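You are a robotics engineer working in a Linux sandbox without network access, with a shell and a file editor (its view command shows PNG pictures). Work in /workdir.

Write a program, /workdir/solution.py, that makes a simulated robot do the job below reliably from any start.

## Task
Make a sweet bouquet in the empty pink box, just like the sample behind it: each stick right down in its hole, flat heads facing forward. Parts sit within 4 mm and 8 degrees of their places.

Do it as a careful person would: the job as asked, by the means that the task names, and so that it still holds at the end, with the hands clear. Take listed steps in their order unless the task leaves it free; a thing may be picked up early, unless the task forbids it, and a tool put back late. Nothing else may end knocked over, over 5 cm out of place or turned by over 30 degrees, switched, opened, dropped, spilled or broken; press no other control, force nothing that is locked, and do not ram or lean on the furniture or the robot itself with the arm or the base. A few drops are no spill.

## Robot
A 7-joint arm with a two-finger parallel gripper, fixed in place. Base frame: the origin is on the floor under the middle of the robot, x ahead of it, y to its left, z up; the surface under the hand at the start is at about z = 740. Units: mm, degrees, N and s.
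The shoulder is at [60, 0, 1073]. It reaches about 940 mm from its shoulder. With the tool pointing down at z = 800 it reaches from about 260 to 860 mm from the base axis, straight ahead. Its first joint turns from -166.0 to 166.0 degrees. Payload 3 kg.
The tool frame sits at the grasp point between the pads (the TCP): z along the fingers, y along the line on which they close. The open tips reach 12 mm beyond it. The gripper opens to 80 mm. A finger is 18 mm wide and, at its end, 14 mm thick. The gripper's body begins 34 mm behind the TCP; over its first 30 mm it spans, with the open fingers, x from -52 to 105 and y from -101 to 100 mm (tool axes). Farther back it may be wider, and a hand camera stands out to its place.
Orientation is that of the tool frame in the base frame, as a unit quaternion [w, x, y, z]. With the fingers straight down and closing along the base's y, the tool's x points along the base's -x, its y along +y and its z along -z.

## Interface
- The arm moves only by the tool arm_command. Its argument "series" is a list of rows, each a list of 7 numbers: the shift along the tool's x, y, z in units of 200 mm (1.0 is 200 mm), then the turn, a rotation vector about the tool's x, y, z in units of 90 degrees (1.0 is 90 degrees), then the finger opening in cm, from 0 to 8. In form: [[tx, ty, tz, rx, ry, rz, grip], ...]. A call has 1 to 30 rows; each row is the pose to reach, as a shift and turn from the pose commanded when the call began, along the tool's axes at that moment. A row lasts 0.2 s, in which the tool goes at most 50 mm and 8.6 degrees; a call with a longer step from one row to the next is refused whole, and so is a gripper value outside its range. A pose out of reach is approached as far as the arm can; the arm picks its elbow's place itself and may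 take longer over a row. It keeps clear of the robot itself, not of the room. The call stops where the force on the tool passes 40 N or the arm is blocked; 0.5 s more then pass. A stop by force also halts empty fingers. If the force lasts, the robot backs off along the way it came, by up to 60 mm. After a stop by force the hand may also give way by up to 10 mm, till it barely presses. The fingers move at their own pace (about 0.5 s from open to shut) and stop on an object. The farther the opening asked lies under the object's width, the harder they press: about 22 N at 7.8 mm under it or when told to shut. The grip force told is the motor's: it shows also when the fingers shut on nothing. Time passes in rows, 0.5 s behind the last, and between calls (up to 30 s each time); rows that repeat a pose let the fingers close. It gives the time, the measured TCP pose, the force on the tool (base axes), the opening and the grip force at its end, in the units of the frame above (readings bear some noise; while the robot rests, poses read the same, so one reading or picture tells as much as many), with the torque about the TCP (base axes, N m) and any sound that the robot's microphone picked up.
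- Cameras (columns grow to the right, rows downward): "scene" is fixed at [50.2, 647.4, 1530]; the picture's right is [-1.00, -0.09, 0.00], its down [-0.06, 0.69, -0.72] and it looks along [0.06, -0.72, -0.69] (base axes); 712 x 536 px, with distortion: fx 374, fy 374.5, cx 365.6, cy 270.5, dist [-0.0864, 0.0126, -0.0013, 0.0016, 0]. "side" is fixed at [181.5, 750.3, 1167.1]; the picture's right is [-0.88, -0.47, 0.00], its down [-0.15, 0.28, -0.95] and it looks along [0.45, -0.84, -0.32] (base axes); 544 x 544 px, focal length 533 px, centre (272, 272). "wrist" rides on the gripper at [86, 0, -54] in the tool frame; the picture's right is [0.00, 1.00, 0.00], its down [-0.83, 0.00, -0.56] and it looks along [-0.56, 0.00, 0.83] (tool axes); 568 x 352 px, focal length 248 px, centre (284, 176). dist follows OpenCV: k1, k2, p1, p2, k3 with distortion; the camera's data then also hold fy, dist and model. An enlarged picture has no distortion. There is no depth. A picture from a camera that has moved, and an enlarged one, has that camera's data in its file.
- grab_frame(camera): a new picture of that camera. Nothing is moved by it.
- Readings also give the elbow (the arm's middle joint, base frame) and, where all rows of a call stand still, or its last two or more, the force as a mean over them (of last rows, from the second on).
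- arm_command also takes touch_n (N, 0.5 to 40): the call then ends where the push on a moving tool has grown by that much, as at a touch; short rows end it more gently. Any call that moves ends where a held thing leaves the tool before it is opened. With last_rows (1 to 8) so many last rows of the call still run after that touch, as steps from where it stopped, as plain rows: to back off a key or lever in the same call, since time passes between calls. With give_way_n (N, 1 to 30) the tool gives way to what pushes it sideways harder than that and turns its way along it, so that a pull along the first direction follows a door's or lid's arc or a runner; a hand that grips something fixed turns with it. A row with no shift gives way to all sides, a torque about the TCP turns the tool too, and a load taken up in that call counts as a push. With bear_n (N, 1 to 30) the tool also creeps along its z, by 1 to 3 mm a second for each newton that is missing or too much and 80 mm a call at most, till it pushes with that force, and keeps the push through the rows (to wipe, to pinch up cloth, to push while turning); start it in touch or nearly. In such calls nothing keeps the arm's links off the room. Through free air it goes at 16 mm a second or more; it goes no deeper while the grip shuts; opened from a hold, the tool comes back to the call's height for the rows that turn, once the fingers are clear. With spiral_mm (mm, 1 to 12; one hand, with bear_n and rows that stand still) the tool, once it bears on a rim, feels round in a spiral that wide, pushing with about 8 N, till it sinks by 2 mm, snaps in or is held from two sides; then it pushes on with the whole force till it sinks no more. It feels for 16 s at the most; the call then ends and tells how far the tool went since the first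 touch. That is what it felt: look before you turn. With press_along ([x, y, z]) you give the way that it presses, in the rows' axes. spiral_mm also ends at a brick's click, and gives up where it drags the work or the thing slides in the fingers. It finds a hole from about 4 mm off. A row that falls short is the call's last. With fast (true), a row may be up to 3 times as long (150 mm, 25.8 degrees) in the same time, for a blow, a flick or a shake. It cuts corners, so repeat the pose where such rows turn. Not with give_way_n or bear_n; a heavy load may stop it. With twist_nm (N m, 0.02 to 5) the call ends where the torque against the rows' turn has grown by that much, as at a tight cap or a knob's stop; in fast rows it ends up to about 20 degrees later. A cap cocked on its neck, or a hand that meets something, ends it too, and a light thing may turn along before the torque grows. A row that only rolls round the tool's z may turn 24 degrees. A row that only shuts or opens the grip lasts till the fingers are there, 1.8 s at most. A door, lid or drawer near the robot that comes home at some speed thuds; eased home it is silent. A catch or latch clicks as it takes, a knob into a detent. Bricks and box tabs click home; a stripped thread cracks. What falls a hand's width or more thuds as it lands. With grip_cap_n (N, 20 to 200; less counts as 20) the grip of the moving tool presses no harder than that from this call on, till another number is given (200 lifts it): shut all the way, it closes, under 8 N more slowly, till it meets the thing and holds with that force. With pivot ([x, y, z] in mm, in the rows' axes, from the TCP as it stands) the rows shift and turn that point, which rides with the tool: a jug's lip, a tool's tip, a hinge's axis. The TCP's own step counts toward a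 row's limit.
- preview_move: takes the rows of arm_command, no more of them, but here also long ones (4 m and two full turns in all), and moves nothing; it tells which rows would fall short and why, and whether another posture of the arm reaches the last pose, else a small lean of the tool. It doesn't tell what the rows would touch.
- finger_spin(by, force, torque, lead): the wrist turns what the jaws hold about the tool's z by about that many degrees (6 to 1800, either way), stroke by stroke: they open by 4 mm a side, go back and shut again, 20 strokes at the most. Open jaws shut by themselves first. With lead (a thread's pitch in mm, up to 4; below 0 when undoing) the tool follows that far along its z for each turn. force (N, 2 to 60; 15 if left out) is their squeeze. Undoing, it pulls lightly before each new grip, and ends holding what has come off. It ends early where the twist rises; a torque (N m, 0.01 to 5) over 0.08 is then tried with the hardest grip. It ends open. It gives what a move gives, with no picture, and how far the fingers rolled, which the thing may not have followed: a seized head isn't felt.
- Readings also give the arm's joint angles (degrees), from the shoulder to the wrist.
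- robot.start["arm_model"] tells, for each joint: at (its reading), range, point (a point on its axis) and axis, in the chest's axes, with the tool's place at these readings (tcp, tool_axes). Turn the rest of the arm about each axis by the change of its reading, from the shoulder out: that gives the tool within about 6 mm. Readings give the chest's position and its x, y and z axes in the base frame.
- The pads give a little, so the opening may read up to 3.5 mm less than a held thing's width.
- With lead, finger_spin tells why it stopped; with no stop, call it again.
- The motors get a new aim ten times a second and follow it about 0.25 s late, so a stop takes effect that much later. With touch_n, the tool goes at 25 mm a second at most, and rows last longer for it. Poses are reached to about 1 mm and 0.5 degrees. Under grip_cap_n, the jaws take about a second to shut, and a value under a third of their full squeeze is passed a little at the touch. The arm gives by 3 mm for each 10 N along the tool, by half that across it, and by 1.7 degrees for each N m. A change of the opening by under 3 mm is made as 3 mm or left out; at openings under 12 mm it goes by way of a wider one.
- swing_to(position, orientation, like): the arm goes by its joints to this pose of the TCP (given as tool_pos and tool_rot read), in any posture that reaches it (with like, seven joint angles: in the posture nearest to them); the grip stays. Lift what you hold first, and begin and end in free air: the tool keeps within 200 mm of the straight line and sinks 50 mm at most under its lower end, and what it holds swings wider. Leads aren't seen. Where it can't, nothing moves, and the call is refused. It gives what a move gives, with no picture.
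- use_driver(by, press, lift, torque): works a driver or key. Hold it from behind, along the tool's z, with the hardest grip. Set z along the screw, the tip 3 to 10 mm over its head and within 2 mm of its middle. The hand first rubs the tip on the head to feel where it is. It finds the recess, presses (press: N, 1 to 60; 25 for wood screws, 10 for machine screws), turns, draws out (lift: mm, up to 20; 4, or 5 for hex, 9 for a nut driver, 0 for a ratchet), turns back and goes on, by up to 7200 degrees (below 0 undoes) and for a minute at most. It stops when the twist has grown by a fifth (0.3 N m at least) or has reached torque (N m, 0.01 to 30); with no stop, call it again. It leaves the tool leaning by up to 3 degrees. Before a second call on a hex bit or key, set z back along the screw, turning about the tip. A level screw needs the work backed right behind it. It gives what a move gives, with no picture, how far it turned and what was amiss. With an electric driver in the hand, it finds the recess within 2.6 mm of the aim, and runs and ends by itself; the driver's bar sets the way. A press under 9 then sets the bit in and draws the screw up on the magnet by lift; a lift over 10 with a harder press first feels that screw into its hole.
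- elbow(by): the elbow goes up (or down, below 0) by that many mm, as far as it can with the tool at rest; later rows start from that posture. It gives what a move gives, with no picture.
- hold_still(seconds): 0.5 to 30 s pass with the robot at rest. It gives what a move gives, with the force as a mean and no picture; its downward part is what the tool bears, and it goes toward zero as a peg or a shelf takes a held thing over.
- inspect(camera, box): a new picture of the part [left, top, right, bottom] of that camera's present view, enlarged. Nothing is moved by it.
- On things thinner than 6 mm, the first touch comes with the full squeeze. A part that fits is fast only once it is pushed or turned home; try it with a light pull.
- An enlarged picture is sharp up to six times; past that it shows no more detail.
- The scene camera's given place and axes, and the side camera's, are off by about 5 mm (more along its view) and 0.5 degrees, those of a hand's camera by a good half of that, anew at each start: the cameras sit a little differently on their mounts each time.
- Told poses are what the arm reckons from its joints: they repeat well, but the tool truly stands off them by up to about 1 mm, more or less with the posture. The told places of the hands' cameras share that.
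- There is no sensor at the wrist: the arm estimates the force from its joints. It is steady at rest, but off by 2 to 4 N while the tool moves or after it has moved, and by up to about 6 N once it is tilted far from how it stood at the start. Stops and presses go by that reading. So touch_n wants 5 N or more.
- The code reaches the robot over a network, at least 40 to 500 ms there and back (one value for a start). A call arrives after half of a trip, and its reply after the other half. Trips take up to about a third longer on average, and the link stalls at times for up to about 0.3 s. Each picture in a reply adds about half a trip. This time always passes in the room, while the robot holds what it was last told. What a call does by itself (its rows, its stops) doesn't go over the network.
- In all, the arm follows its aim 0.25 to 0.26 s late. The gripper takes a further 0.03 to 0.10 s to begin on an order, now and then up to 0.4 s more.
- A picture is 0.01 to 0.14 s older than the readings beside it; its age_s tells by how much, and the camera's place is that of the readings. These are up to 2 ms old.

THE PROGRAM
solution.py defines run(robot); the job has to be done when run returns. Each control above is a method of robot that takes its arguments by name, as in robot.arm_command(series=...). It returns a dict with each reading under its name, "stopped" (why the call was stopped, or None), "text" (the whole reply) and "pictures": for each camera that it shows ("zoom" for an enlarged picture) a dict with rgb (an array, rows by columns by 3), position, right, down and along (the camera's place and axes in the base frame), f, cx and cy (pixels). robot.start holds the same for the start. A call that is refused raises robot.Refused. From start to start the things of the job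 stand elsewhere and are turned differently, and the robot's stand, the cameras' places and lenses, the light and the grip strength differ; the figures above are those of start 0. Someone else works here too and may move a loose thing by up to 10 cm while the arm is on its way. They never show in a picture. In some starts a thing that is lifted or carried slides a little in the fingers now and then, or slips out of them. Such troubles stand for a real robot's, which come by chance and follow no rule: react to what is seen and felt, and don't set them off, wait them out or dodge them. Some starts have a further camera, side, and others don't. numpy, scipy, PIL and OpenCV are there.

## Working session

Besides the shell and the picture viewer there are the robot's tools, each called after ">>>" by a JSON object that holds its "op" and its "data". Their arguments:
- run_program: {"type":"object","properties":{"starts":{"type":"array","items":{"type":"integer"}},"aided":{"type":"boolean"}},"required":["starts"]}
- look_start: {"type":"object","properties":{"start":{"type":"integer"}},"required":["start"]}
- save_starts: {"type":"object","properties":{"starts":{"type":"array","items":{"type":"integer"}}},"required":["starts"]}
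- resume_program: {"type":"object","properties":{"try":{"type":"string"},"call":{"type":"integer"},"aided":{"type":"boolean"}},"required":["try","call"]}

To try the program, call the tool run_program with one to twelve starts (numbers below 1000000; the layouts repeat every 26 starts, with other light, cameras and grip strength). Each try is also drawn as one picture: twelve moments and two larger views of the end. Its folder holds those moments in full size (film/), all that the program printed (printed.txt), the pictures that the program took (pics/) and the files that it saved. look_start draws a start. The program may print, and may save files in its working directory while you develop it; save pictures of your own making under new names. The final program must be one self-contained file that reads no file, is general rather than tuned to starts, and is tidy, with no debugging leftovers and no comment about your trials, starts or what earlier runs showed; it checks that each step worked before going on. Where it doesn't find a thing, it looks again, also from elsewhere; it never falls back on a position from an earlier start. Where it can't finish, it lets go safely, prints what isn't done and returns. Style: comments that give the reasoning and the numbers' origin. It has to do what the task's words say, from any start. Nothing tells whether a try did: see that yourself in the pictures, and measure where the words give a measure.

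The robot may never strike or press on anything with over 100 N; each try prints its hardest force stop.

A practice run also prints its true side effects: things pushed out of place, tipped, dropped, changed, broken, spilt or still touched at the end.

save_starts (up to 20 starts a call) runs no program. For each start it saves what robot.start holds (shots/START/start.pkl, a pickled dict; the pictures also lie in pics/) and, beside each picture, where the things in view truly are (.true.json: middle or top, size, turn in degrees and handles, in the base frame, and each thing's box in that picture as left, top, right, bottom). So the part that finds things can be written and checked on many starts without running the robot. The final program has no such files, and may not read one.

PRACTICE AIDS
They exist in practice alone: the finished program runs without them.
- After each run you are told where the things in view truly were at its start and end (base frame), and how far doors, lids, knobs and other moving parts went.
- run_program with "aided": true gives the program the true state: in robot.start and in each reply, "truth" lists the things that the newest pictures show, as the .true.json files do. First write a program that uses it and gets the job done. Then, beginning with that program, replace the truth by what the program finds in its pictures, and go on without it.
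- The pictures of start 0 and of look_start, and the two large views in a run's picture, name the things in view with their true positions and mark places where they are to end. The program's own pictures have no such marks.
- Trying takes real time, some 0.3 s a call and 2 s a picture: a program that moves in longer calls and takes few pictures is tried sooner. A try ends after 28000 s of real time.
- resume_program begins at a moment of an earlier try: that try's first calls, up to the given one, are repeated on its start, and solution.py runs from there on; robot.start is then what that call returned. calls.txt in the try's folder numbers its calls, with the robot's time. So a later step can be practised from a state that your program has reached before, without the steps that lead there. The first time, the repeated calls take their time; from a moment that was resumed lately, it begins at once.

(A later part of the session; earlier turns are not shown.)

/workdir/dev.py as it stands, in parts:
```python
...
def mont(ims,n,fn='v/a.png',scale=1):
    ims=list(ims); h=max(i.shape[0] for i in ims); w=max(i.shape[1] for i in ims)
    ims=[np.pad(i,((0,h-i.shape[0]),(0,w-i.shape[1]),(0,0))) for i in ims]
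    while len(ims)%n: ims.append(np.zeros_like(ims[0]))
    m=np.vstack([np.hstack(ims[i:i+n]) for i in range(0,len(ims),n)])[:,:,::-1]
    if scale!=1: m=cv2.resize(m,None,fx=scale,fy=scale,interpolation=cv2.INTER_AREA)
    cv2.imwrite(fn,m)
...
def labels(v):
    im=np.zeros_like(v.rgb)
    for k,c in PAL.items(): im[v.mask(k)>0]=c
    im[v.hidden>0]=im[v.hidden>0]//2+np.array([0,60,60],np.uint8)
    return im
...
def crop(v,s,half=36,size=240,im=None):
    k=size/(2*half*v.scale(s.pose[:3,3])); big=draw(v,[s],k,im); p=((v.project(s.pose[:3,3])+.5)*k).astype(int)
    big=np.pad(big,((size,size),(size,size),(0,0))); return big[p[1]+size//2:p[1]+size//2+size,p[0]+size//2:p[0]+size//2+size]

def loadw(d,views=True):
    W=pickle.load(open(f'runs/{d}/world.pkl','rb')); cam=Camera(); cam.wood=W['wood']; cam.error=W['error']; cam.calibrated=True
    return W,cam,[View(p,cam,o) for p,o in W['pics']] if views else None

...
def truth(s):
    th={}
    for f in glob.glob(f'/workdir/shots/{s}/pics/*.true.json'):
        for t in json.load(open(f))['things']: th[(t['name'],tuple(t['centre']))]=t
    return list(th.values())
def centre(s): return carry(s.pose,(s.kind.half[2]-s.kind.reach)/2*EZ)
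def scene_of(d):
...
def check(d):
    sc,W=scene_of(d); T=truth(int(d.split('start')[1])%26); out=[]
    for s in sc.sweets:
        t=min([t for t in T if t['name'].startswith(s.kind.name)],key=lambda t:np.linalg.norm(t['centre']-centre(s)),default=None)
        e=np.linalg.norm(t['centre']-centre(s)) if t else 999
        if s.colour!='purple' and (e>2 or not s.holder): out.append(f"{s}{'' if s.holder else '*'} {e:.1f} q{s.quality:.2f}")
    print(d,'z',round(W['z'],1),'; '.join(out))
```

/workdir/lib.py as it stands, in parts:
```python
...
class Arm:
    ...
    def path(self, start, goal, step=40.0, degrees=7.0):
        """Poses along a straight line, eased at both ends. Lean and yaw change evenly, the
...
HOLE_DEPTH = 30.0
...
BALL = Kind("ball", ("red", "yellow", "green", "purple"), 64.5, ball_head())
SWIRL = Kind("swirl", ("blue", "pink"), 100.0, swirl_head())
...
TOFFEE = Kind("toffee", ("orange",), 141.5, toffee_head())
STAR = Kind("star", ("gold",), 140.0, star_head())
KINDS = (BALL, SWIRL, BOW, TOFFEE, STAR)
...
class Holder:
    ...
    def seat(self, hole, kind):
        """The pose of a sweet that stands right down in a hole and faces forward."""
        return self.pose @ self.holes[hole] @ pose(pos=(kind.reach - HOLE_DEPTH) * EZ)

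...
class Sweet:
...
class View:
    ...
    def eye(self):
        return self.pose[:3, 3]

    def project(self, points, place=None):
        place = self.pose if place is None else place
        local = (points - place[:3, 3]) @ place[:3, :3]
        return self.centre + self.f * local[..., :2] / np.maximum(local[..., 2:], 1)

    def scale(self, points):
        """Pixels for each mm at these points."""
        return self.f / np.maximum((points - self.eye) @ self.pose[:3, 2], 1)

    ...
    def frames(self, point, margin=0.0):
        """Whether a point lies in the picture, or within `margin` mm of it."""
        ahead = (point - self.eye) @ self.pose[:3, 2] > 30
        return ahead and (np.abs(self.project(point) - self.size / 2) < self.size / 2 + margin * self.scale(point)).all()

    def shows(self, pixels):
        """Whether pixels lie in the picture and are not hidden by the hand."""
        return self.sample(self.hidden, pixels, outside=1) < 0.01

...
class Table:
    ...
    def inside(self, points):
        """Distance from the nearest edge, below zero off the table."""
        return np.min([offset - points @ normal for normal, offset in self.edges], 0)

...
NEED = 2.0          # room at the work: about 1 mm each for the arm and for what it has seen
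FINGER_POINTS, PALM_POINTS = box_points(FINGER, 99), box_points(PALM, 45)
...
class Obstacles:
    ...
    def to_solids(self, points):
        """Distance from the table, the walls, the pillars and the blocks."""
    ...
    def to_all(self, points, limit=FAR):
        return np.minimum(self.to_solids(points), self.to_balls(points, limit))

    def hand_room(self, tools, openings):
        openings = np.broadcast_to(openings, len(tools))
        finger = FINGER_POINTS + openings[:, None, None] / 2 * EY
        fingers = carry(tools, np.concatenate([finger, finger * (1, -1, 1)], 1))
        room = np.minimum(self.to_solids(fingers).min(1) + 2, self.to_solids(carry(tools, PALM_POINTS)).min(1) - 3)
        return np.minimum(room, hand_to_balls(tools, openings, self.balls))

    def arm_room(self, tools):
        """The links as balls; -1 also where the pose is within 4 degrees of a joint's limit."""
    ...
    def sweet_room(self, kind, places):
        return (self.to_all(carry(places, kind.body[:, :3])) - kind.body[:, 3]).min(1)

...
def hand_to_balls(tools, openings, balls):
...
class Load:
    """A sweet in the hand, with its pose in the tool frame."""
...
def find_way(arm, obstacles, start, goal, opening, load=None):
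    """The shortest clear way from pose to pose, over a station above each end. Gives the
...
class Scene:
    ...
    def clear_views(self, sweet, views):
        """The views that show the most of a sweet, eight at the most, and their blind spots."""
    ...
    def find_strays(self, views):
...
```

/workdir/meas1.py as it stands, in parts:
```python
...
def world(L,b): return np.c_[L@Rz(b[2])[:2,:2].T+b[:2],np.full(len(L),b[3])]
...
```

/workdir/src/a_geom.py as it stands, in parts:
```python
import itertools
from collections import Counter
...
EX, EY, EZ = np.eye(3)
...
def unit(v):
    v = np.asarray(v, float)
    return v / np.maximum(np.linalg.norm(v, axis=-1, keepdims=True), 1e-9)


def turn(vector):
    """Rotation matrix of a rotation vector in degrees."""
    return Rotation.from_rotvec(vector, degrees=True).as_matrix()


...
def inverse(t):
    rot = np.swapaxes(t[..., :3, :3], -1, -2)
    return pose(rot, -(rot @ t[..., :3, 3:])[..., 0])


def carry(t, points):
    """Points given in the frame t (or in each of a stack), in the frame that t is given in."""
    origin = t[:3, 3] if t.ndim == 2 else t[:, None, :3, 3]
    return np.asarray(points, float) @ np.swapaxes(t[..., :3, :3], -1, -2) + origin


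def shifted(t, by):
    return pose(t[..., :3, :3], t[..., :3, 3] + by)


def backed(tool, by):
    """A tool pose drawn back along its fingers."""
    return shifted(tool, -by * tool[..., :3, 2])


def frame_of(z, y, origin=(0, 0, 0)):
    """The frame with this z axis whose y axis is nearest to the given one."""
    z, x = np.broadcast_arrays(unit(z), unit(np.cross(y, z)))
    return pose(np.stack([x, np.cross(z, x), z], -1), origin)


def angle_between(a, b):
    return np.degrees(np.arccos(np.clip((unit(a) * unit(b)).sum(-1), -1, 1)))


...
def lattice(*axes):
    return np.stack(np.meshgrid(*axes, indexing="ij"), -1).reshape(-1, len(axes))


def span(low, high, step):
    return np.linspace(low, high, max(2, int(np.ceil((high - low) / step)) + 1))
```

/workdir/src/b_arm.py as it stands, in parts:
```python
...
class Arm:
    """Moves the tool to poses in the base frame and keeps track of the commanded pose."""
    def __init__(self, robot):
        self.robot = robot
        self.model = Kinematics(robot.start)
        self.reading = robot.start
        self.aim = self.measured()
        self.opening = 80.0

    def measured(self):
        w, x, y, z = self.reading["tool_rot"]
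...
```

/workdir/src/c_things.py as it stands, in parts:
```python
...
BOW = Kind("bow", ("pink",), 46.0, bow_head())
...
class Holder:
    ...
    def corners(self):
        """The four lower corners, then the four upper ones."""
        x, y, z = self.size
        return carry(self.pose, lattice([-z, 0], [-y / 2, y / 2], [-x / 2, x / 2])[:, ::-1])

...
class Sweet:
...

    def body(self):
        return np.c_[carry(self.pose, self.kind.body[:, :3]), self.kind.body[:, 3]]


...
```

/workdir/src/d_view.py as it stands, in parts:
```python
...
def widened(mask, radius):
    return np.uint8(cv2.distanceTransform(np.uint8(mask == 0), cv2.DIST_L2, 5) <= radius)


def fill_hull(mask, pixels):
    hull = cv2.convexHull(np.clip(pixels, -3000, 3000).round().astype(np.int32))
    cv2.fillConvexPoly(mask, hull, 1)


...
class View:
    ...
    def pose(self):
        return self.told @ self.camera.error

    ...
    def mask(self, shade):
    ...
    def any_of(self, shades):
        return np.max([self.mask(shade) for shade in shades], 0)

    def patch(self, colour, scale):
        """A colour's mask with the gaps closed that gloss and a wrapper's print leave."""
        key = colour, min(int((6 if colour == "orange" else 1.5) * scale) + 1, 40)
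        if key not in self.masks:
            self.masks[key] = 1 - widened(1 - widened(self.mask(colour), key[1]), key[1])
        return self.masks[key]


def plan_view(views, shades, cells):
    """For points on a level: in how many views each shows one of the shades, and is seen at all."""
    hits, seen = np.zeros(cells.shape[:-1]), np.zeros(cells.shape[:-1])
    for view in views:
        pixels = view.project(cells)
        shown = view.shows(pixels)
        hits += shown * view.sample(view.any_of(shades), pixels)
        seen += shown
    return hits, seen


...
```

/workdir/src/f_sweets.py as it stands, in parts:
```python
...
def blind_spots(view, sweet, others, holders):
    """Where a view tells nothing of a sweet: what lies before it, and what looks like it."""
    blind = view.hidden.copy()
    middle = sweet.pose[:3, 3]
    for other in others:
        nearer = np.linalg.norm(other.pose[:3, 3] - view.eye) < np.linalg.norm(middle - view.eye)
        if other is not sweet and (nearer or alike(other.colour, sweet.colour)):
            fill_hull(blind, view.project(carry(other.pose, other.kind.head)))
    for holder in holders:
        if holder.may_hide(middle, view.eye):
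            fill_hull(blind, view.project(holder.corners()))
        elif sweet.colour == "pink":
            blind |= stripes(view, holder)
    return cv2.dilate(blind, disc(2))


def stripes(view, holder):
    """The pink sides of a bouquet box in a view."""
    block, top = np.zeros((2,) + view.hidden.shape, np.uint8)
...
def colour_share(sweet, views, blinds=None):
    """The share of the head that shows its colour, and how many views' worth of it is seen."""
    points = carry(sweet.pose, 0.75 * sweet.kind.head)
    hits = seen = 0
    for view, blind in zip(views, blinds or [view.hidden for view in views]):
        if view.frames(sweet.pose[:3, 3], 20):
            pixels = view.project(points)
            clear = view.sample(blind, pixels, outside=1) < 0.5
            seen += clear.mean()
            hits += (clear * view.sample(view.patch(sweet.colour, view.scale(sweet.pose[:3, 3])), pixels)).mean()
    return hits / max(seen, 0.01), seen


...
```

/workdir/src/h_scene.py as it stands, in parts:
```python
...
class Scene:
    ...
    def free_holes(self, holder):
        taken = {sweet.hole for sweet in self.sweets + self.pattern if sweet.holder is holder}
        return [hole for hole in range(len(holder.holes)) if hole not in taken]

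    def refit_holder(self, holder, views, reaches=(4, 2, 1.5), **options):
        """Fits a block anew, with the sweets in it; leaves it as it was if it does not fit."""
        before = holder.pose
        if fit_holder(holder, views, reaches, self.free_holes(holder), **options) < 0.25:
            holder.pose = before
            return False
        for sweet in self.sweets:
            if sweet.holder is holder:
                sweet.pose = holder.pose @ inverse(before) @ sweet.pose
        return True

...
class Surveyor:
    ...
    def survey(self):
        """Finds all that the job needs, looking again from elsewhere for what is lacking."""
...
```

View /workdir/v/a.png

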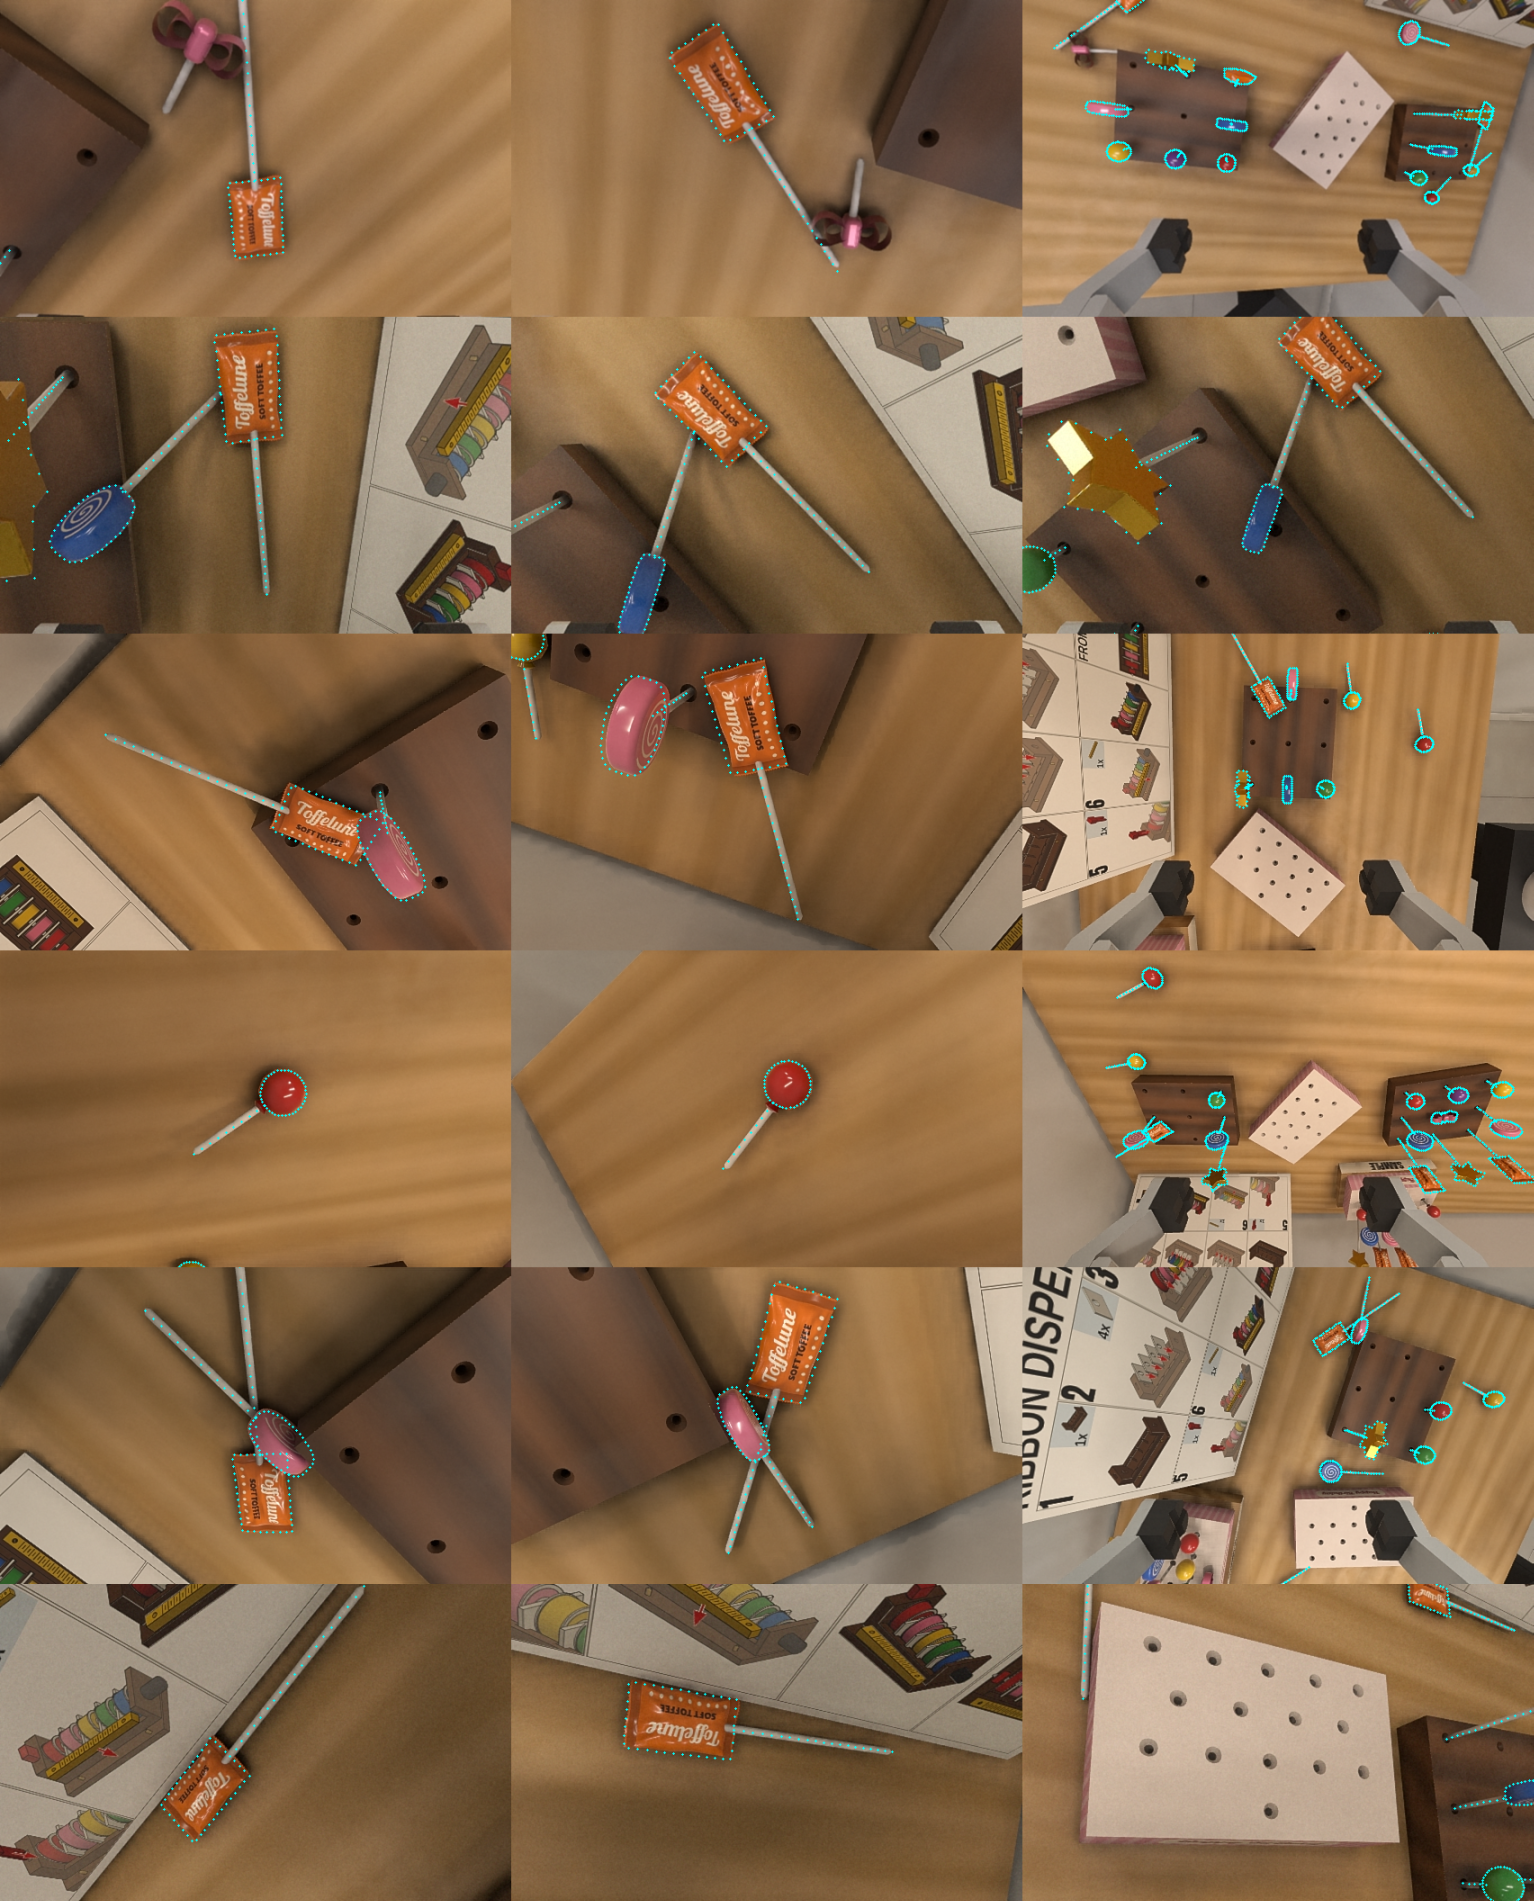

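```bash
cd /workdir && python3 - <<'E'
import sys; sys.path.insert(0,'/workdir')
from dev import *
for s in range(26):
    for t in truth(s):
        if 'bow' in t['name'] and t['tilt']>8: print(s,t)
_,cam,views=loadw('011_start24'); p=np.array([253,790,748.])
vs=sorted([v for v in views if v.frames(p,-20) and v.shows(v.project(p[None]))[0]],key=lambda v:-v.scale(p))
vs=vs[:2]+vs[2:12:2]
def cr(v,im):
    k=220/(100*v.scale(p)); b=cv2.resize(im,None,fx=k,fy=k,interpolation=cv2.INTER_NEAREST); c=((v.project(p)+.5)*k).astype(int); b=np.pad(b,((110,110),(110,110),(0,0))); return b[c[1]:c[1]+220,c[0]:c[0]+220]
mont([cr(v,v.rgb) for v in vs]+[cr(v,labels(v)) for v in vs],len(vs))
E
```

```text
24 {'name': 'bow pick', 'centre': [253.0, 775.0, 748.0], 'size': [45.0, 16.0, 56.0], 'yaw': 55.0, 'tilt': 79, 'foot_top_z': [733.0, 762.0], 'box': [276, 409, 308, 446]}
```

View /workdir/v/a.png

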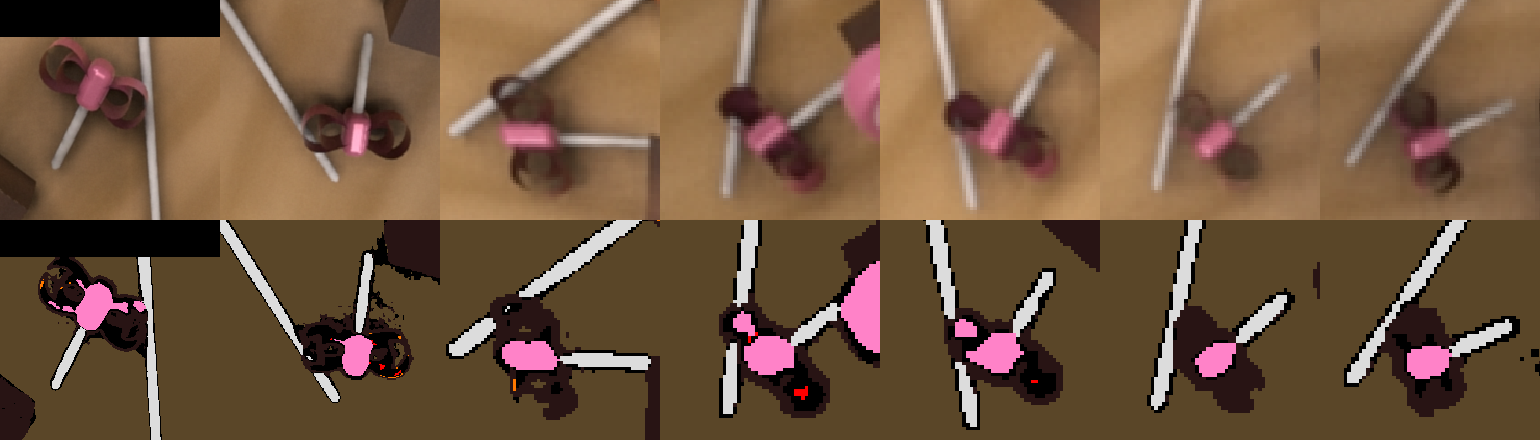

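```bash
cd /workdir && python3 - <<'E'
p='src/d_view.py'; s=open(p).read()
a=s.index('    def patch'); b=s.index('def plan_view')
s=s[:a]+'''    def patch(self, colour, scale):
        """A colour's mask with the gaps closed that gloss and a wrapper's print leave. Of a
        lying bow only the knot is pink; its hollow loops are whatever is dim beside that."""
        key = colour, min(int({"orange": 6, "ribbon": 4}.get(colour, 1.5) * scale) + 1, 40)
        if key not in self.masks:
            if colour == "ribbon":
                dim = widened(self.mask("pink"), 24 * scale) > self.any_of(("wood", "white"))
                found = self.mask("pink") | dim & (self.tone[..., 2] < -0.2)
            else:
                found = self.mask(colour)
            self.masks[key] = 1 - widened(1 - widened(found, key[1]), key[1])
        return self.masks[key]


'''+s[b:]
open(p,'w').write(s)
p='src/c_things.py'; s=open(p).read()
s=s.replace('''    def body(self):
        return np.c_''','''    def shade(self):
        return "ribbon" if self.kind is BOW and abs(self.pose[2, 1]) > 0.5 else self.colour

    def body(self):
        return np.c_''')
open(p,'w').write(s)
p='src/f_sweets.py'; s=open(p).read()
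s=s.replace("view.patch(sweet.colour,","view.patch(sweet.shade(),")
s=s.replace('''            blind |= stripes(view, holder)
    return''','''            blind |= stripes(view, holder)
        if sweet.shade() == "ribbon" and holder.shade == "dark":
            block = np.zeros_like(blind)
            fill_hull(block, view.project(holder.corners()))
            blind |= block > widened(view.mask("pink"), 3 * view.scale(middle))
    return''')
open(p,'w').write(s)
E
python3 - <<'E'
import sys; sys.path.insert(0,'/workdir')
from dev import *
sc,W=scene_of('011_start24'); _,cam,views=loadw('011_start24')
for n in (16,30):
    sc,W=scene_of('011_start24')
    t=time.time(); k=len(sc.sweets); sc.find_strays(views[:n]); print(time.time()-t,[(str(s),centre(s),s.pose[:3,2].round(2),s.pose[:3,1].round(2),round(s.quality,2)) for s in sc.sweets[k:]])
b=sc.sweets[-1]; vs,_=sc.clear_views(b,views[:30]); mont([crop(v,b,50) for v in vs],8)
E
```

```text
9.326744318008423 [('pink bow', array([255.9, 773.6, 748.9]), array([-0.8,  0.6,  0.1]), array([ 0.1, -0.1,  1. ]), np.float64(0.35))]
10.324271440505981 [('pink bow', array([255. , 773.9, 749.8]), array([-0.8,  0.5,  0.2]), array([ 0.1, -0.2,  1. ]), np.float64(0.3))]
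```

View /workdir/v/a.png

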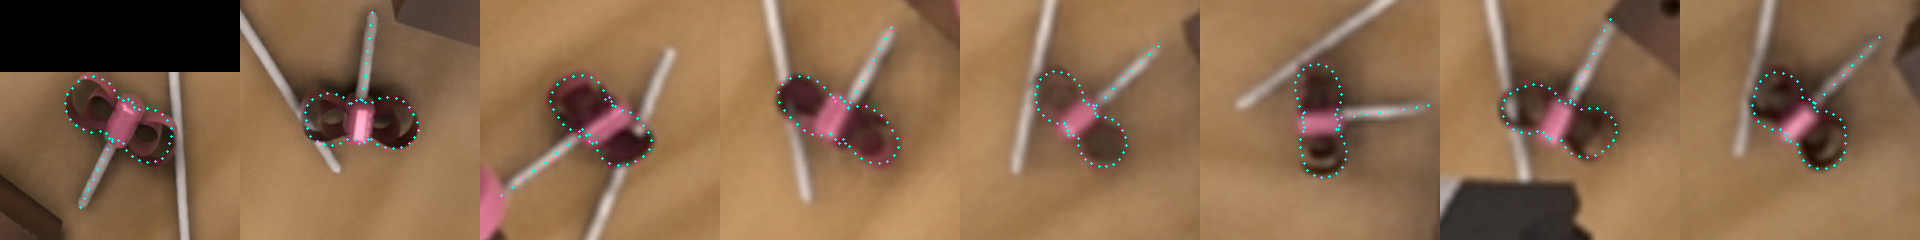

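```bash
cd /workdir
cat > src/i_plan.py <<'E'


# ---------------------------------------------------------------- planning the moves

GAP = 4.0           # between each pad and the head while the open hand comes or goes
HOVER = 60.0        # the hand stops and looks this far back from a sweet
DRAW = HOLE_DEPTH + 14      # out of a hole, to where the tip can be seen over it
DETOUR = 6.0        # what a second pick costs, against 9 for the least room allowed


class Grips:
    """Ways to hold a sweet: tool poses in its frame, the widths held and what each costs."""

    def __init__(self, holds, widths, costs):
        self.holds, self.widths, self.costs = np.array(holds), np.array(widths), np.array(costs)

    def __len__(self):
        return len(self.costs)

    def __getitem__(self, index):
        return Grips(self.holds[index], self.widths[index], self.costs[index])

    def best(self, extra, count=None):
        """Those that stay possible with extra costs, the cheapest first."""
        costs = self.costs + extra
        return Grips(self.holds, self.widths, costs)[np.argsort(costs)[:np.isfinite(costs).sum()][:count]]


def grip_choices(kind):
    """Yields the way back from the head, the line of closing, the TCP, the width and the cost.
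    A grip on the flat faces from above is best, as it squares the head in the pads."""
    x, y, z = 2 * kind.half
    if kind is BALL:
        for about, tilt, roll in itertools.product(range(0, 360, 30), range(0, 121, 15), range(0, 180, 30)):
            rot = turn(about * EZ) @ turn(tilt * EY) @ turn(roll * EZ)
            if tilt or not about:
                yield rot[:, 2], rot[:, 1], 5 * rot[:, 2], x, tilt / 30
        return
    for tilt, depth in itertools.product(range(-90, 91, 15), (3, 9)):
        back = turn(tilt * EY) @ EZ
        if depth < kind.half[2] / 2:
            yield back, EY, depth * back, y, abs(tilt) / 30
    for tilt in range(-135, 136, 15):
        back = turn(tilt * EX) @ EZ
        # flush: the finger's lowest corner (12 ahead, 9 aside) stays 1.5 mm short of the far face
        flush = np.sign(back[1]) * (12 * abs(back[1]) + 9 * abs(back[2]) - y / 2 + 1.5) * EY
        for place, cost in [(3 * back, 1.5)] + [(flush, 2.5)] * (abs(tilt) >= 30):
            cost += abs(tilt) / 30
            for about in (0, -25, 25, -50, 50) if kind is SWIRL else (0,):      # a disc has many diameters
                rot = turn(about * EY)
                yield rot @ back, rot @ EX, rot @ place + 7 * (kind is STAR) * EZ, x, cost + abs(about) / 25
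            for side in (-1, 1) * (kind is TOFFEE and 45 <= abs(tilt)):         # lengthwise, beside the stick
                rot = turn(90 * EY)
                yield rot @ back, EZ, rot @ place + 14.5 * side * EX, z, cost + 6


@functools.cache
def grips_of(kind):
    """Each choice with the camera on either side, unless the hand itself would meet the sweet."""
    grips = Grips(*zip(*[(frame_of(-back, side * closing, place), width, cost)
                         for back, closing, place, width, cost in grip_choices(kind) for side in (1, -1)]))
    room = np.min([hand_to_balls(backed(grips.holds, by), grips.widths + 2 * GAP, kind.body) for by in (0, 15, 30)], 0)
    return grips[room > 1]


def tightness(room):
    """The cost of little room: none from 8 mm on, and no way under what is needed."""
    return np.where(room < NEED, np.inf, np.maximum(8 - room, 0) ** 2 / 4)


def leaning(tools):
    """The cost of a tool far from upright; level is the most that the table allows."""
    lean = angle_between(tools[:, :3, 2], -EZ)
    return np.where(lean > 92, np.inf, np.maximum(lean - 45, 0) / 15)


class Spot:
    """A place for a sweet, with the way out of it."""

    def __init__(self, place, holder=None, hole=None, cost=0.0):
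        self.pose, self.holder, self.hole, self.cost = place, holder, hole, cost
        self.out = DRAW * (place[:3, 2] if holder else EZ)


class Move:
    """One sweet's trip: how it is held and lifted, and where it goes."""

    def __init__(self, sweet, hold, width, out, spot, cost):
        self.sweet, self.hold, self.width, self.out, self.spot, self.cost = sweet, hold, width, out, spot, cost


def rate_grips(obstacles, grips, places, outs):
    """What it costs to use grips at places: the open hand comes in along its fingers, and
    the shut hand goes the way out (or the same in reverse). Infinite where it cannot."""
    tools = places @ grips.holds
    costs, tight = leaning(tools), np.zeros(len(grips))
    stages = [(backed(tools, by), 2 * GAP) for by in (0, HOVER / 3, HOVER * 2 / 3, HOVER)]
    stages += [(shifted(tools, share * outs), 0) for share in (0.5, 1)]
    for poses, gap in stages:
        alive = np.isfinite(costs + tight)
        if alive.any():
            room = obstacles.hand_room(poses[alive], grips.widths[alive] + gap)
            tight[alive] = np.maximum(tight[alive], tightness(room)) + 0.1 * tightness(room)
    first = np.zeros((len(grips), 7))
    for stage in (0, 3, 5):
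        alive = np.isfinite(costs + tight)
        if alive.any():
            room, q = obstacles.arm_room(stages[stage][0][alive])
            first[alive] = q if stage == 0 else first[alive]
            costs[alive] += tightness(room) / 3 + np.where(np.abs(q - first[alive]).max(1) < 40, 0, np.inf)
    return costs + tight


def way_out(sweet, obstacles):
    """How a sweet is lifted: out of its hole, or as nearly straight up as takes it away from
    all that it touches. None if something lies on it."""
    if sweet.holder:
        ways = (sweet.holder.pose @ sweet.holder.holes[sweet.hole])[None, :3, 2]
    else:
        ways = [EZ] + [turn(about * EZ) @ turn(slant * EY) @ EZ for slant in (25, 50) for about in range(0, 360, 45)]
    body = sweet.body()[sweet.kind.body[:, 2] > HOLE_DEPTH + 4 - sweet.kind.reach] if sweet.holder else sweet.body()
    for way in ways:
        room = obstacles.to_all(body[:, :3] + span(0, DRAW, 3)[:, None, None] * way) - body[:, 3]
        if (room > np.minimum(room[0], 1) - 2).all():       # a brush of 2 mm is within what is known
            return DRAW * way
    return None


class Planner:
    """Chooses the next move. The box is filled from its lowest sweets to its tallest, so
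    that the hand always passes over what is in it already."""

    def __init__(self, arm, scene):
        self.arm, self.scene = arm, scene
        self.failed = []            # tool poses at which a grip has failed
        self.detours = Counter()    # by sort: how often one was put somewhere else than the box

    def picks(self, sweet, obstacles):
        """The grips by which a sweet can be taken from where it is, and its way out."""
        if self.arm.load:
            return Grips([inverse(self.arm.load.grip)], [self.arm.width()], [0.0]), np.zeros(3)
        grips, out = grips_of(sweet.kind), way_out(sweet, obstacles)
        if out is None:
            return grips[:0], out
        extra, tools = rate_grips(obstacles, grips, sweet.pose, out), sweet.pose @ grips.holds
        for tool in self.failed:
            extra += 4 * (np.abs(carry(tools, 40 * np.eye(3)) - carry(tool, 40 * np.eye(3))).max((1, 2)) < 20)
        return grips.best(extra, 120), out

    def seats(self, sweet, holder, holes, obstacles):
        """In the box a flat head faces forward, with either face; elsewhere it may turn freely."""
        kind = sweet.kind
        spins = range(0, 360, 180 if holder is self.scene.box and kind is not BALL else 30)
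        above = kind.body[kind.body[:, 2] > HOLE_DEPTH + 5 - kind.reach]
        spots = [Spot(holder.seat(hole, kind) @ pose(turn(spin * EZ)), holder, hole) for hole in holes for spin in spins]
        return [spot for spot in spots if (obstacles.to_all(
            carry(spot.pose, above[:, :3]) + np.array([0, 0.5, 1])[:, None, None] * spot.out) - above[:, 3]).min() > 0]

    def holes_for(self, sweet, holder):
        return self.scene.free_holes(holder) + [sweet.hole] * (sweet.holder is holder)

    def pair(self, sweet, picks, out, spots, obstacles):
        """The cheapest moves to any of the spots. Pairs are tried in the order of the least
        that they could cost, till no cheaper one is to be had."""
        if not spots or not len(picks):
            return []
        grip, spot = lattice(range(len(picks)), range(len(spots))).T
        places, outs, extras = (np.array([getattr(one, name) for one in spots])[spot] for name in ("pose", "out", "cost"))
        known = picks.costs[grip] + extras
        least = known + leaning(places @ picks.holds[grip])
        order, moves = np.argsort(least)[:min(np.isfinite(least).sum(), 4000)], []
        for batch in np.split(order, range(150, len(order), 150)):
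            if not len(batch) or len(moves) > 3 and moves[0].cost < least[batch[0]] + 1.5:
                break
            costs = known[batch] + rate_grips(obstacles, picks[grip[batch]], places[batch], outs[batch])
            moves += [Move(sweet, picks.holds[grip[i]], picks.widths[grip[i]], out, spots[spot[i]], cost)
                      for i, cost in zip(batch, costs) if np.isfinite(cost)]
            moves.sort(key=lambda move: move.cost)
        return moves[:8]

    def onward(self, sweet, spots, goals, obstacles):
        """The spots from which a sweet can be taken on to a goal, each with what that costs."""
        grips = grips_of(sweet.kind).best(0, 60)
        grips = grips.best(np.min([rate_grips(obstacles, grips, goal.pose, goal.out) for goal in goals], 0), 8)
        if not spots or not len(grips):
            return []
        spot, grip = lattice(range(len(spots)), range(len(grips))).T
        places, outs = np.array([one.pose for one in spots]), np.array([one.out for one in spots])
        costs = grips.costs[grip] + rate_grips(obstacles, grips[grip], places[spot], outs[spot])
        for one, cost in zip(spots, costs.reshape(len(spots), -1).min(1)):
            one.cost = cost + DETOUR * (1 + self.detours[str(sweet)] / 2)
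        return [one for one in spots if np.isfinite(one.cost)]

    def stand_seats(self, sweet, obstacles):
        return [spot for block in self.scene.stands
                for spot in self.seats(sweet, block, self.holes_for(sweet, block), obstacles)]

    def table_spots(self, sweet, obstacles):
        """Places where a sweet can lie in the open, in easy reach, with its head toward the
        robot: from there the hand rights it by leaning outward."""
        table, kind = self.scene.table, sweet.kind
        heads = lattice(np.arange(-800, 801, 50), np.arange(-800, 801, 50), [table.z + kind.half[1] + 1])
        radius = np.linalg.norm(heads[:, :2], axis=1)
        heads = heads[(radius > 380) & (radius < 720) & (table.inside(heads) > 110)]
        around = lattice([-100, -50, 0, 50, 100], [-100, -50, 0, 50, 100], [30])
        heads = heads[obstacles.to_all(heads[:, None] + around, 35).min(1) > 30]
        heads = heads[np.argsort(np.linalg.norm(heads - self.scene.box.pose[:3, 3], axis=1))[:12:2]]
        spots = [Spot(frame_of(turn(yaw * EZ) @ unit(head * (1, 1, 0)), face * EZ, head), cost=2 * DETOUR + abs(yaw) / 45)
                 for head in heads for yaw in range(-150, 181, 30) for face in (-1, 1)]
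        return [spot for spot in spots if obstacles.sweet_room(kind, shifted(spot.pose, 30 * EZ)[None])[0] > 20
                and table.inside(carry(spot.pose, kind.tip)) > 30]

    def passable(self, move):
        """Whether the arm has a way to the sweet, and with it to its spot."""
        arm, sweet = self.arm, move.sweet
        start = arm.aim if arm.load else shifted(sweet.pose @ move.hold, move.out)
        goal = shifted(move.spot.pose @ move.hold, move.spot.out)
        load = Load(sweet, inverse(move.hold))
        if find_way(arm, self.scene.obstacles([sweet]), start, goal, move.width, load) is None:
            return False
        hover = backed(sweet.pose @ move.hold, HOVER)
        return arm.load or find_way(arm, self.scene.obstacles(), arm.aim, hover, move.width + 2 * GAP) is not None

    def first_passable(self, moves):
        return next((move for move in sorted(moves, key=lambda move: move.cost)[:12] if self.passable(move)), None)

    def toward_box(self, sweets, holes, directly=False):
        """A move that takes one of the sweets to one of the box's holes: straight there if that
        is easy, else by way of a stand to take a better grip, else by way of the open table."""
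        cases, moves = [], []
        for sweet in sweets:
            obstacles = self.scene.obstacles([sweet])
            fitting = [hole for hole in holes if str(self.scene.wanted(hole)) == str(sweet)]
            goals = self.seats(sweet, self.scene.box, set(fitting) & set(self.holes_for(sweet, self.scene.box)), obstacles)
            picks, out = self.picks(sweet, obstacles)
            if goals and len(picks):
                cases.append((sweet, picks, out, goals, obstacles))
                moves += self.pair(sweet, picks, out, goals, obstacles)
                easy = self.first_passable([move for move in moves if move.sweet is sweet and move.cost < 2 * DETOUR])
                if easy:
                    return easy
        if directly:
            return None
        for sweet, picks, out, goals, obstacles in cases[:3]:
            spots = self.onward(sweet, self.stand_seats(sweet, obstacles), goals, obstacles)
            moves += self.pair(sweet, picks, out, spots, obstacles)
        return self.first_passable(moves) or self.first_passable(
            move for sweet, picks, out, _, obstacles in cases if not sweet.holder
            for move in self.pair(sweet, picks, out, self.table_spots(sweet, obstacles), obstacles))
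E
sed -i 's/^import itertools/import functools\nimport itertools/' src/a_geom.py
python3 - <<'E'
p='src/b_arm.py'; s=open(p).read()
s=s.replace("        self.opening = 80.0\n","        self.opening = 80.0\n        self.load = None\n")
open(p,'w').write(s)
p='src/h_scene.py'; s=open(p).read()
s=s.replace('''    def refit_holder(''','''    def wanted(self, hole):
        """The sample's sweet in a hole."""
        return next((sweet for sweet in self.pattern if sweet.hole == hole), None)

    def refit_holder(''',1)
open(p,'w').write(s)
E
cat > plansim.py <<'E'
import sys; sys.path.insert(0,'/workdir')
from dev import *
class R: pass
def desc(m):
    t0=m.sweet.pose@m.hold; t1=m.spot.pose@m.hold
    c=np.abs(m.hold[:3,1]); fam='ball' if m.sweet.kind is BALL else 'face' if c[1]>.9 else 'long' if c[2]>.9 else 'edge'
    src='loose' if not m.sweet.holder else m.sweet.holder.name
    return f"{str(m.sweet):13s} {src:5s}->{m.spot.holder.name if m.spot.holder else 'table':5s} {m.spot.hole} {fam} tilt {angle_between(m.hold[:3,2],-EZ):.0f} lean {angle_between(t0[:3,2],-EZ):.0f},{angle_between(t1[:3,2],-EZ):.0f} cost {m.cost:.1f}"
def sim(d,verbose=True):
    sc,W=scene_of(d); r=R(); r.start=W['start']; arm=Arm(r); arm.aim=W['aim']
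    sc.sweets=[s for s in sc.sweets if not(s.colour=='yellow' and s.quality<.35)]
    if d.endswith('24'):
        sc.sweets.append(Sweet(BOW,'pink',frame_of([-.8,.55,.15],[.1,-.2,1]))); b=sc.sweets[-1]; b.pose[:3,3]+=np.array([253,775,749])-centre(b)
    P=Planner(arm,sc); T=time.time(); n=0; log=[]
    tiers=[[1,2,3,4,5],[6,7,8,9],[10,11,12,13,14],[0]]
    while n<40:
        t=time.time()
        done={s.hole for s in sc.sweets if s.holder is sc.box}
        left=[[h for h in tier if h not in done] for tier in tiers]; left=[l for l in left if l]
        if not left: break
        def cands(holes): return sorted([s for s in sc.sweets if s.holder is not sc.box and str(s) in {str(sc.wanted(h)) for h in holes}],key=lambda s:s.holder is not None)
        m=(0 not in done and P.toward_box(cands([0]),[0],True)) or P.toward_box(cands(left[0]),left[0])
        if not m:
            log.append(f'STUCK {left[0]} '+str([(str(s),s.holder and s.holder.name,s.pose[:3,3],len(P.picks(s,sc.obstacles([s]))[0])) for s in cands(left[0])]))
            for h in left[0]:
                s=[s for s in cands([h])][0]; s.holder,s.hole,s.pose=sc.box,h,sc.box.seat(h,s.kind)
            continue
        log.append(desc(m)+f' {time.time()-t:.1f}s'); n+=1
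        s=m.sweet; s.pose,s.holder,s.hole=m.spot.pose,m.spot.holder,m.spot.hole
        if s.holder is not sc.box: P.detours[str(s)]+=1
        arm.aim=backed(s.pose@m.hold,HOVER)
    print('==',d,n,'moves',round(time.time()-T),'s')
    for l in log:
        if verbose or 'STUCK' in l or '->box' not in l or float(l.split('cost ')[1].split()[0])>9: print('  ',l)
if __name__=='__main__':
    for d in sys.argv[2:]: sim(d,sys.argv[1]=='v')
E
python3 plansim.py v 010_start0
```

```text
== 010_start0 15 moves 18 s
   green ball    stand->box   3 ball tilt 0 lean 2,0 cost 0.0 1.7s
   red ball      stand->box   1 ball tilt 0 lean 2,14 cost 0.0 1.2s
   yellow ball   stand->box   2 ball tilt 0 lean 3,7 cost 0.0 0.9s
   red ball      stand->box   5 ball tilt 15 lean 16,25 cost 0.5 1.5s
   yellow ball   stand->box   4 ball tilt 15 lean 16,10 cost 0.5 1.4s
   blue swirl    stand->box   9 edge tilt 15 lean 14,19 cost 2.0 1.1s
   pink swirl    stand->box   7 edge tilt 15 lean 16,16 cost 2.0 1.0s
   pink swirl    loose->stand 0 edge tilt 90 lean 0,90 cost 22.1 2.7s
   pink swirl    stand->box   8 face tilt 0 lean 0,4 cost 0.0 1.1s
   STUCK [6] [('blue swirl', None, array([ 679. , -208. ,  746.4]), 0)]
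   orange toffee stand->box   11 face tilt 0 lean 1,9 cost 0.0 1.1s
   gold star     stand->box   10 face tilt 0 lean 1,17 cost 0.0 1.1s
   orange toffee stand->box   12 face tilt 0 lean 1,0 cost 0.0 0.5s
   orange toffee stand->box   13 face tilt 0 lean 1,9 cost 0.0 0.6s
   gold star     stand->box   14 face tilt 0 lean 1,17 cost 0.0 0.4s
   pink bow      stand->box   0 edge tilt 15 lean 15,15 cost 2.3 1.6s
```

```bash
cd /workdir && cat > t.py <<'E'
from plansim import *
sc,W=scene_of('010_start0')
sc.sweets=[s for s in sc.sweets if s.kind is not BALL and not (s.kind is SWIRL and (s.holder or s.colour=='pink'))]
s=[s for s in sc.sweets if not s.holder][0]; ob=sc.obstacles([s]); print(s,s.pose,way_out(s,ob))
g=grips_of(SWIRL); print(len(g),[len(grips_of(k)) for k in KINDS]); T=s.pose@g.holds
lean=angle_between(T[:,:3,2],-EZ); h=ob.hand_room(T,g.widths+8); a,q=ob.arm_room(T)
for i in np.argsort(-h)[:20]:
    fin=carry(T[i],np.r_[FINGER_POINTS+24*EY,(FINGER_POINTS+24*EY)*(1,-1,1)])
    print(round(lean[i]),g.holds[i][:3,3],h[i].round(1),a[i].round(1),ob.to_solids(fin).min().round(1),ob.to_solids(carry(T[i],PALM_POINTS)).min().round(1),hand_to_balls(T[i:i+1],g.widths[i:i+1]+8,ob.balls))
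E
python3 t.py
```

```text
blue swirl [[   0.5    0.     0.9  679. ]
 [   0.9   -0.    -0.5 -208. ]
 [   0.     1.    -0.   746.4]
 [   0.     0.     0.     1. ]] [ 0.  0. 44.]
382 [852, 382, 96, 194, 110]
15 [0.  9.4 0. ] 3.5 23.3 1.5 8.2 [5.]
45 [ 0.  10.3  0. ] 3.5 -1.0 1.5 7.8 [8.8]
15 [0.  9.4 0. ] 3.5 25.0 1.5 20.7 [17.7]
30 [ 0.  10.4  0. ] 3.5 25.0 1.5 25.1 [15.4]
45 [ 0.  10.3  0. ] 3.5 17.3 1.5 7.9 [5.1]
45 [ 0.  10.3  0. ] 3.5 -65.7 1.5 7.8 [10.3]
0 [0.  7.5 0. ] 3.5 -1.4 1.5 11.6 [8.6]
0 [0.  7.5 0. ] 3.5 -1.4 1.5 8.8 [5.8]
30 [ 0.  10.4  0. ] 3.5 -13.7 1.5 14.4 [9.3]
15 [0.  9.4 0. ] 3.5 -1.0 1.5 11.6 [8.5]
0 [0.  7.5 0. ] 2.3 -1.0 1.5 5.3 [2.5]
30 [ 0.  10.4  0. ] 1.9 25.0 1.5 9.4 [1.9]
0 [0.  7.5 0. ] 1.5 -1.4 1.5 11.5 [1.5]
0 [0.  7.5 0. ] 1.5 -1.4 1.5 5.2 [1.5]
15 [0.  9.4 0. ] 1.5 6.1 1.4 17.9 [1.5]
0 [-0.  3.  0.] -1.0 -1.2 -3.0 7.0 [1.5]
0 [-0.  3.  0.] -1.0 -1.2 -3.0 3.7 [0.7]
0 [-0.  3.  0.] -1.0 -1.2 -3.0 7.3 [4.4]
0 [-0.  3.  0.] -1.0 -1.2 -3.0 7.2 [4.2]
0 [0. 3. 0.] -1.0 -1.0 -3.0 4.6 [1.9]
```

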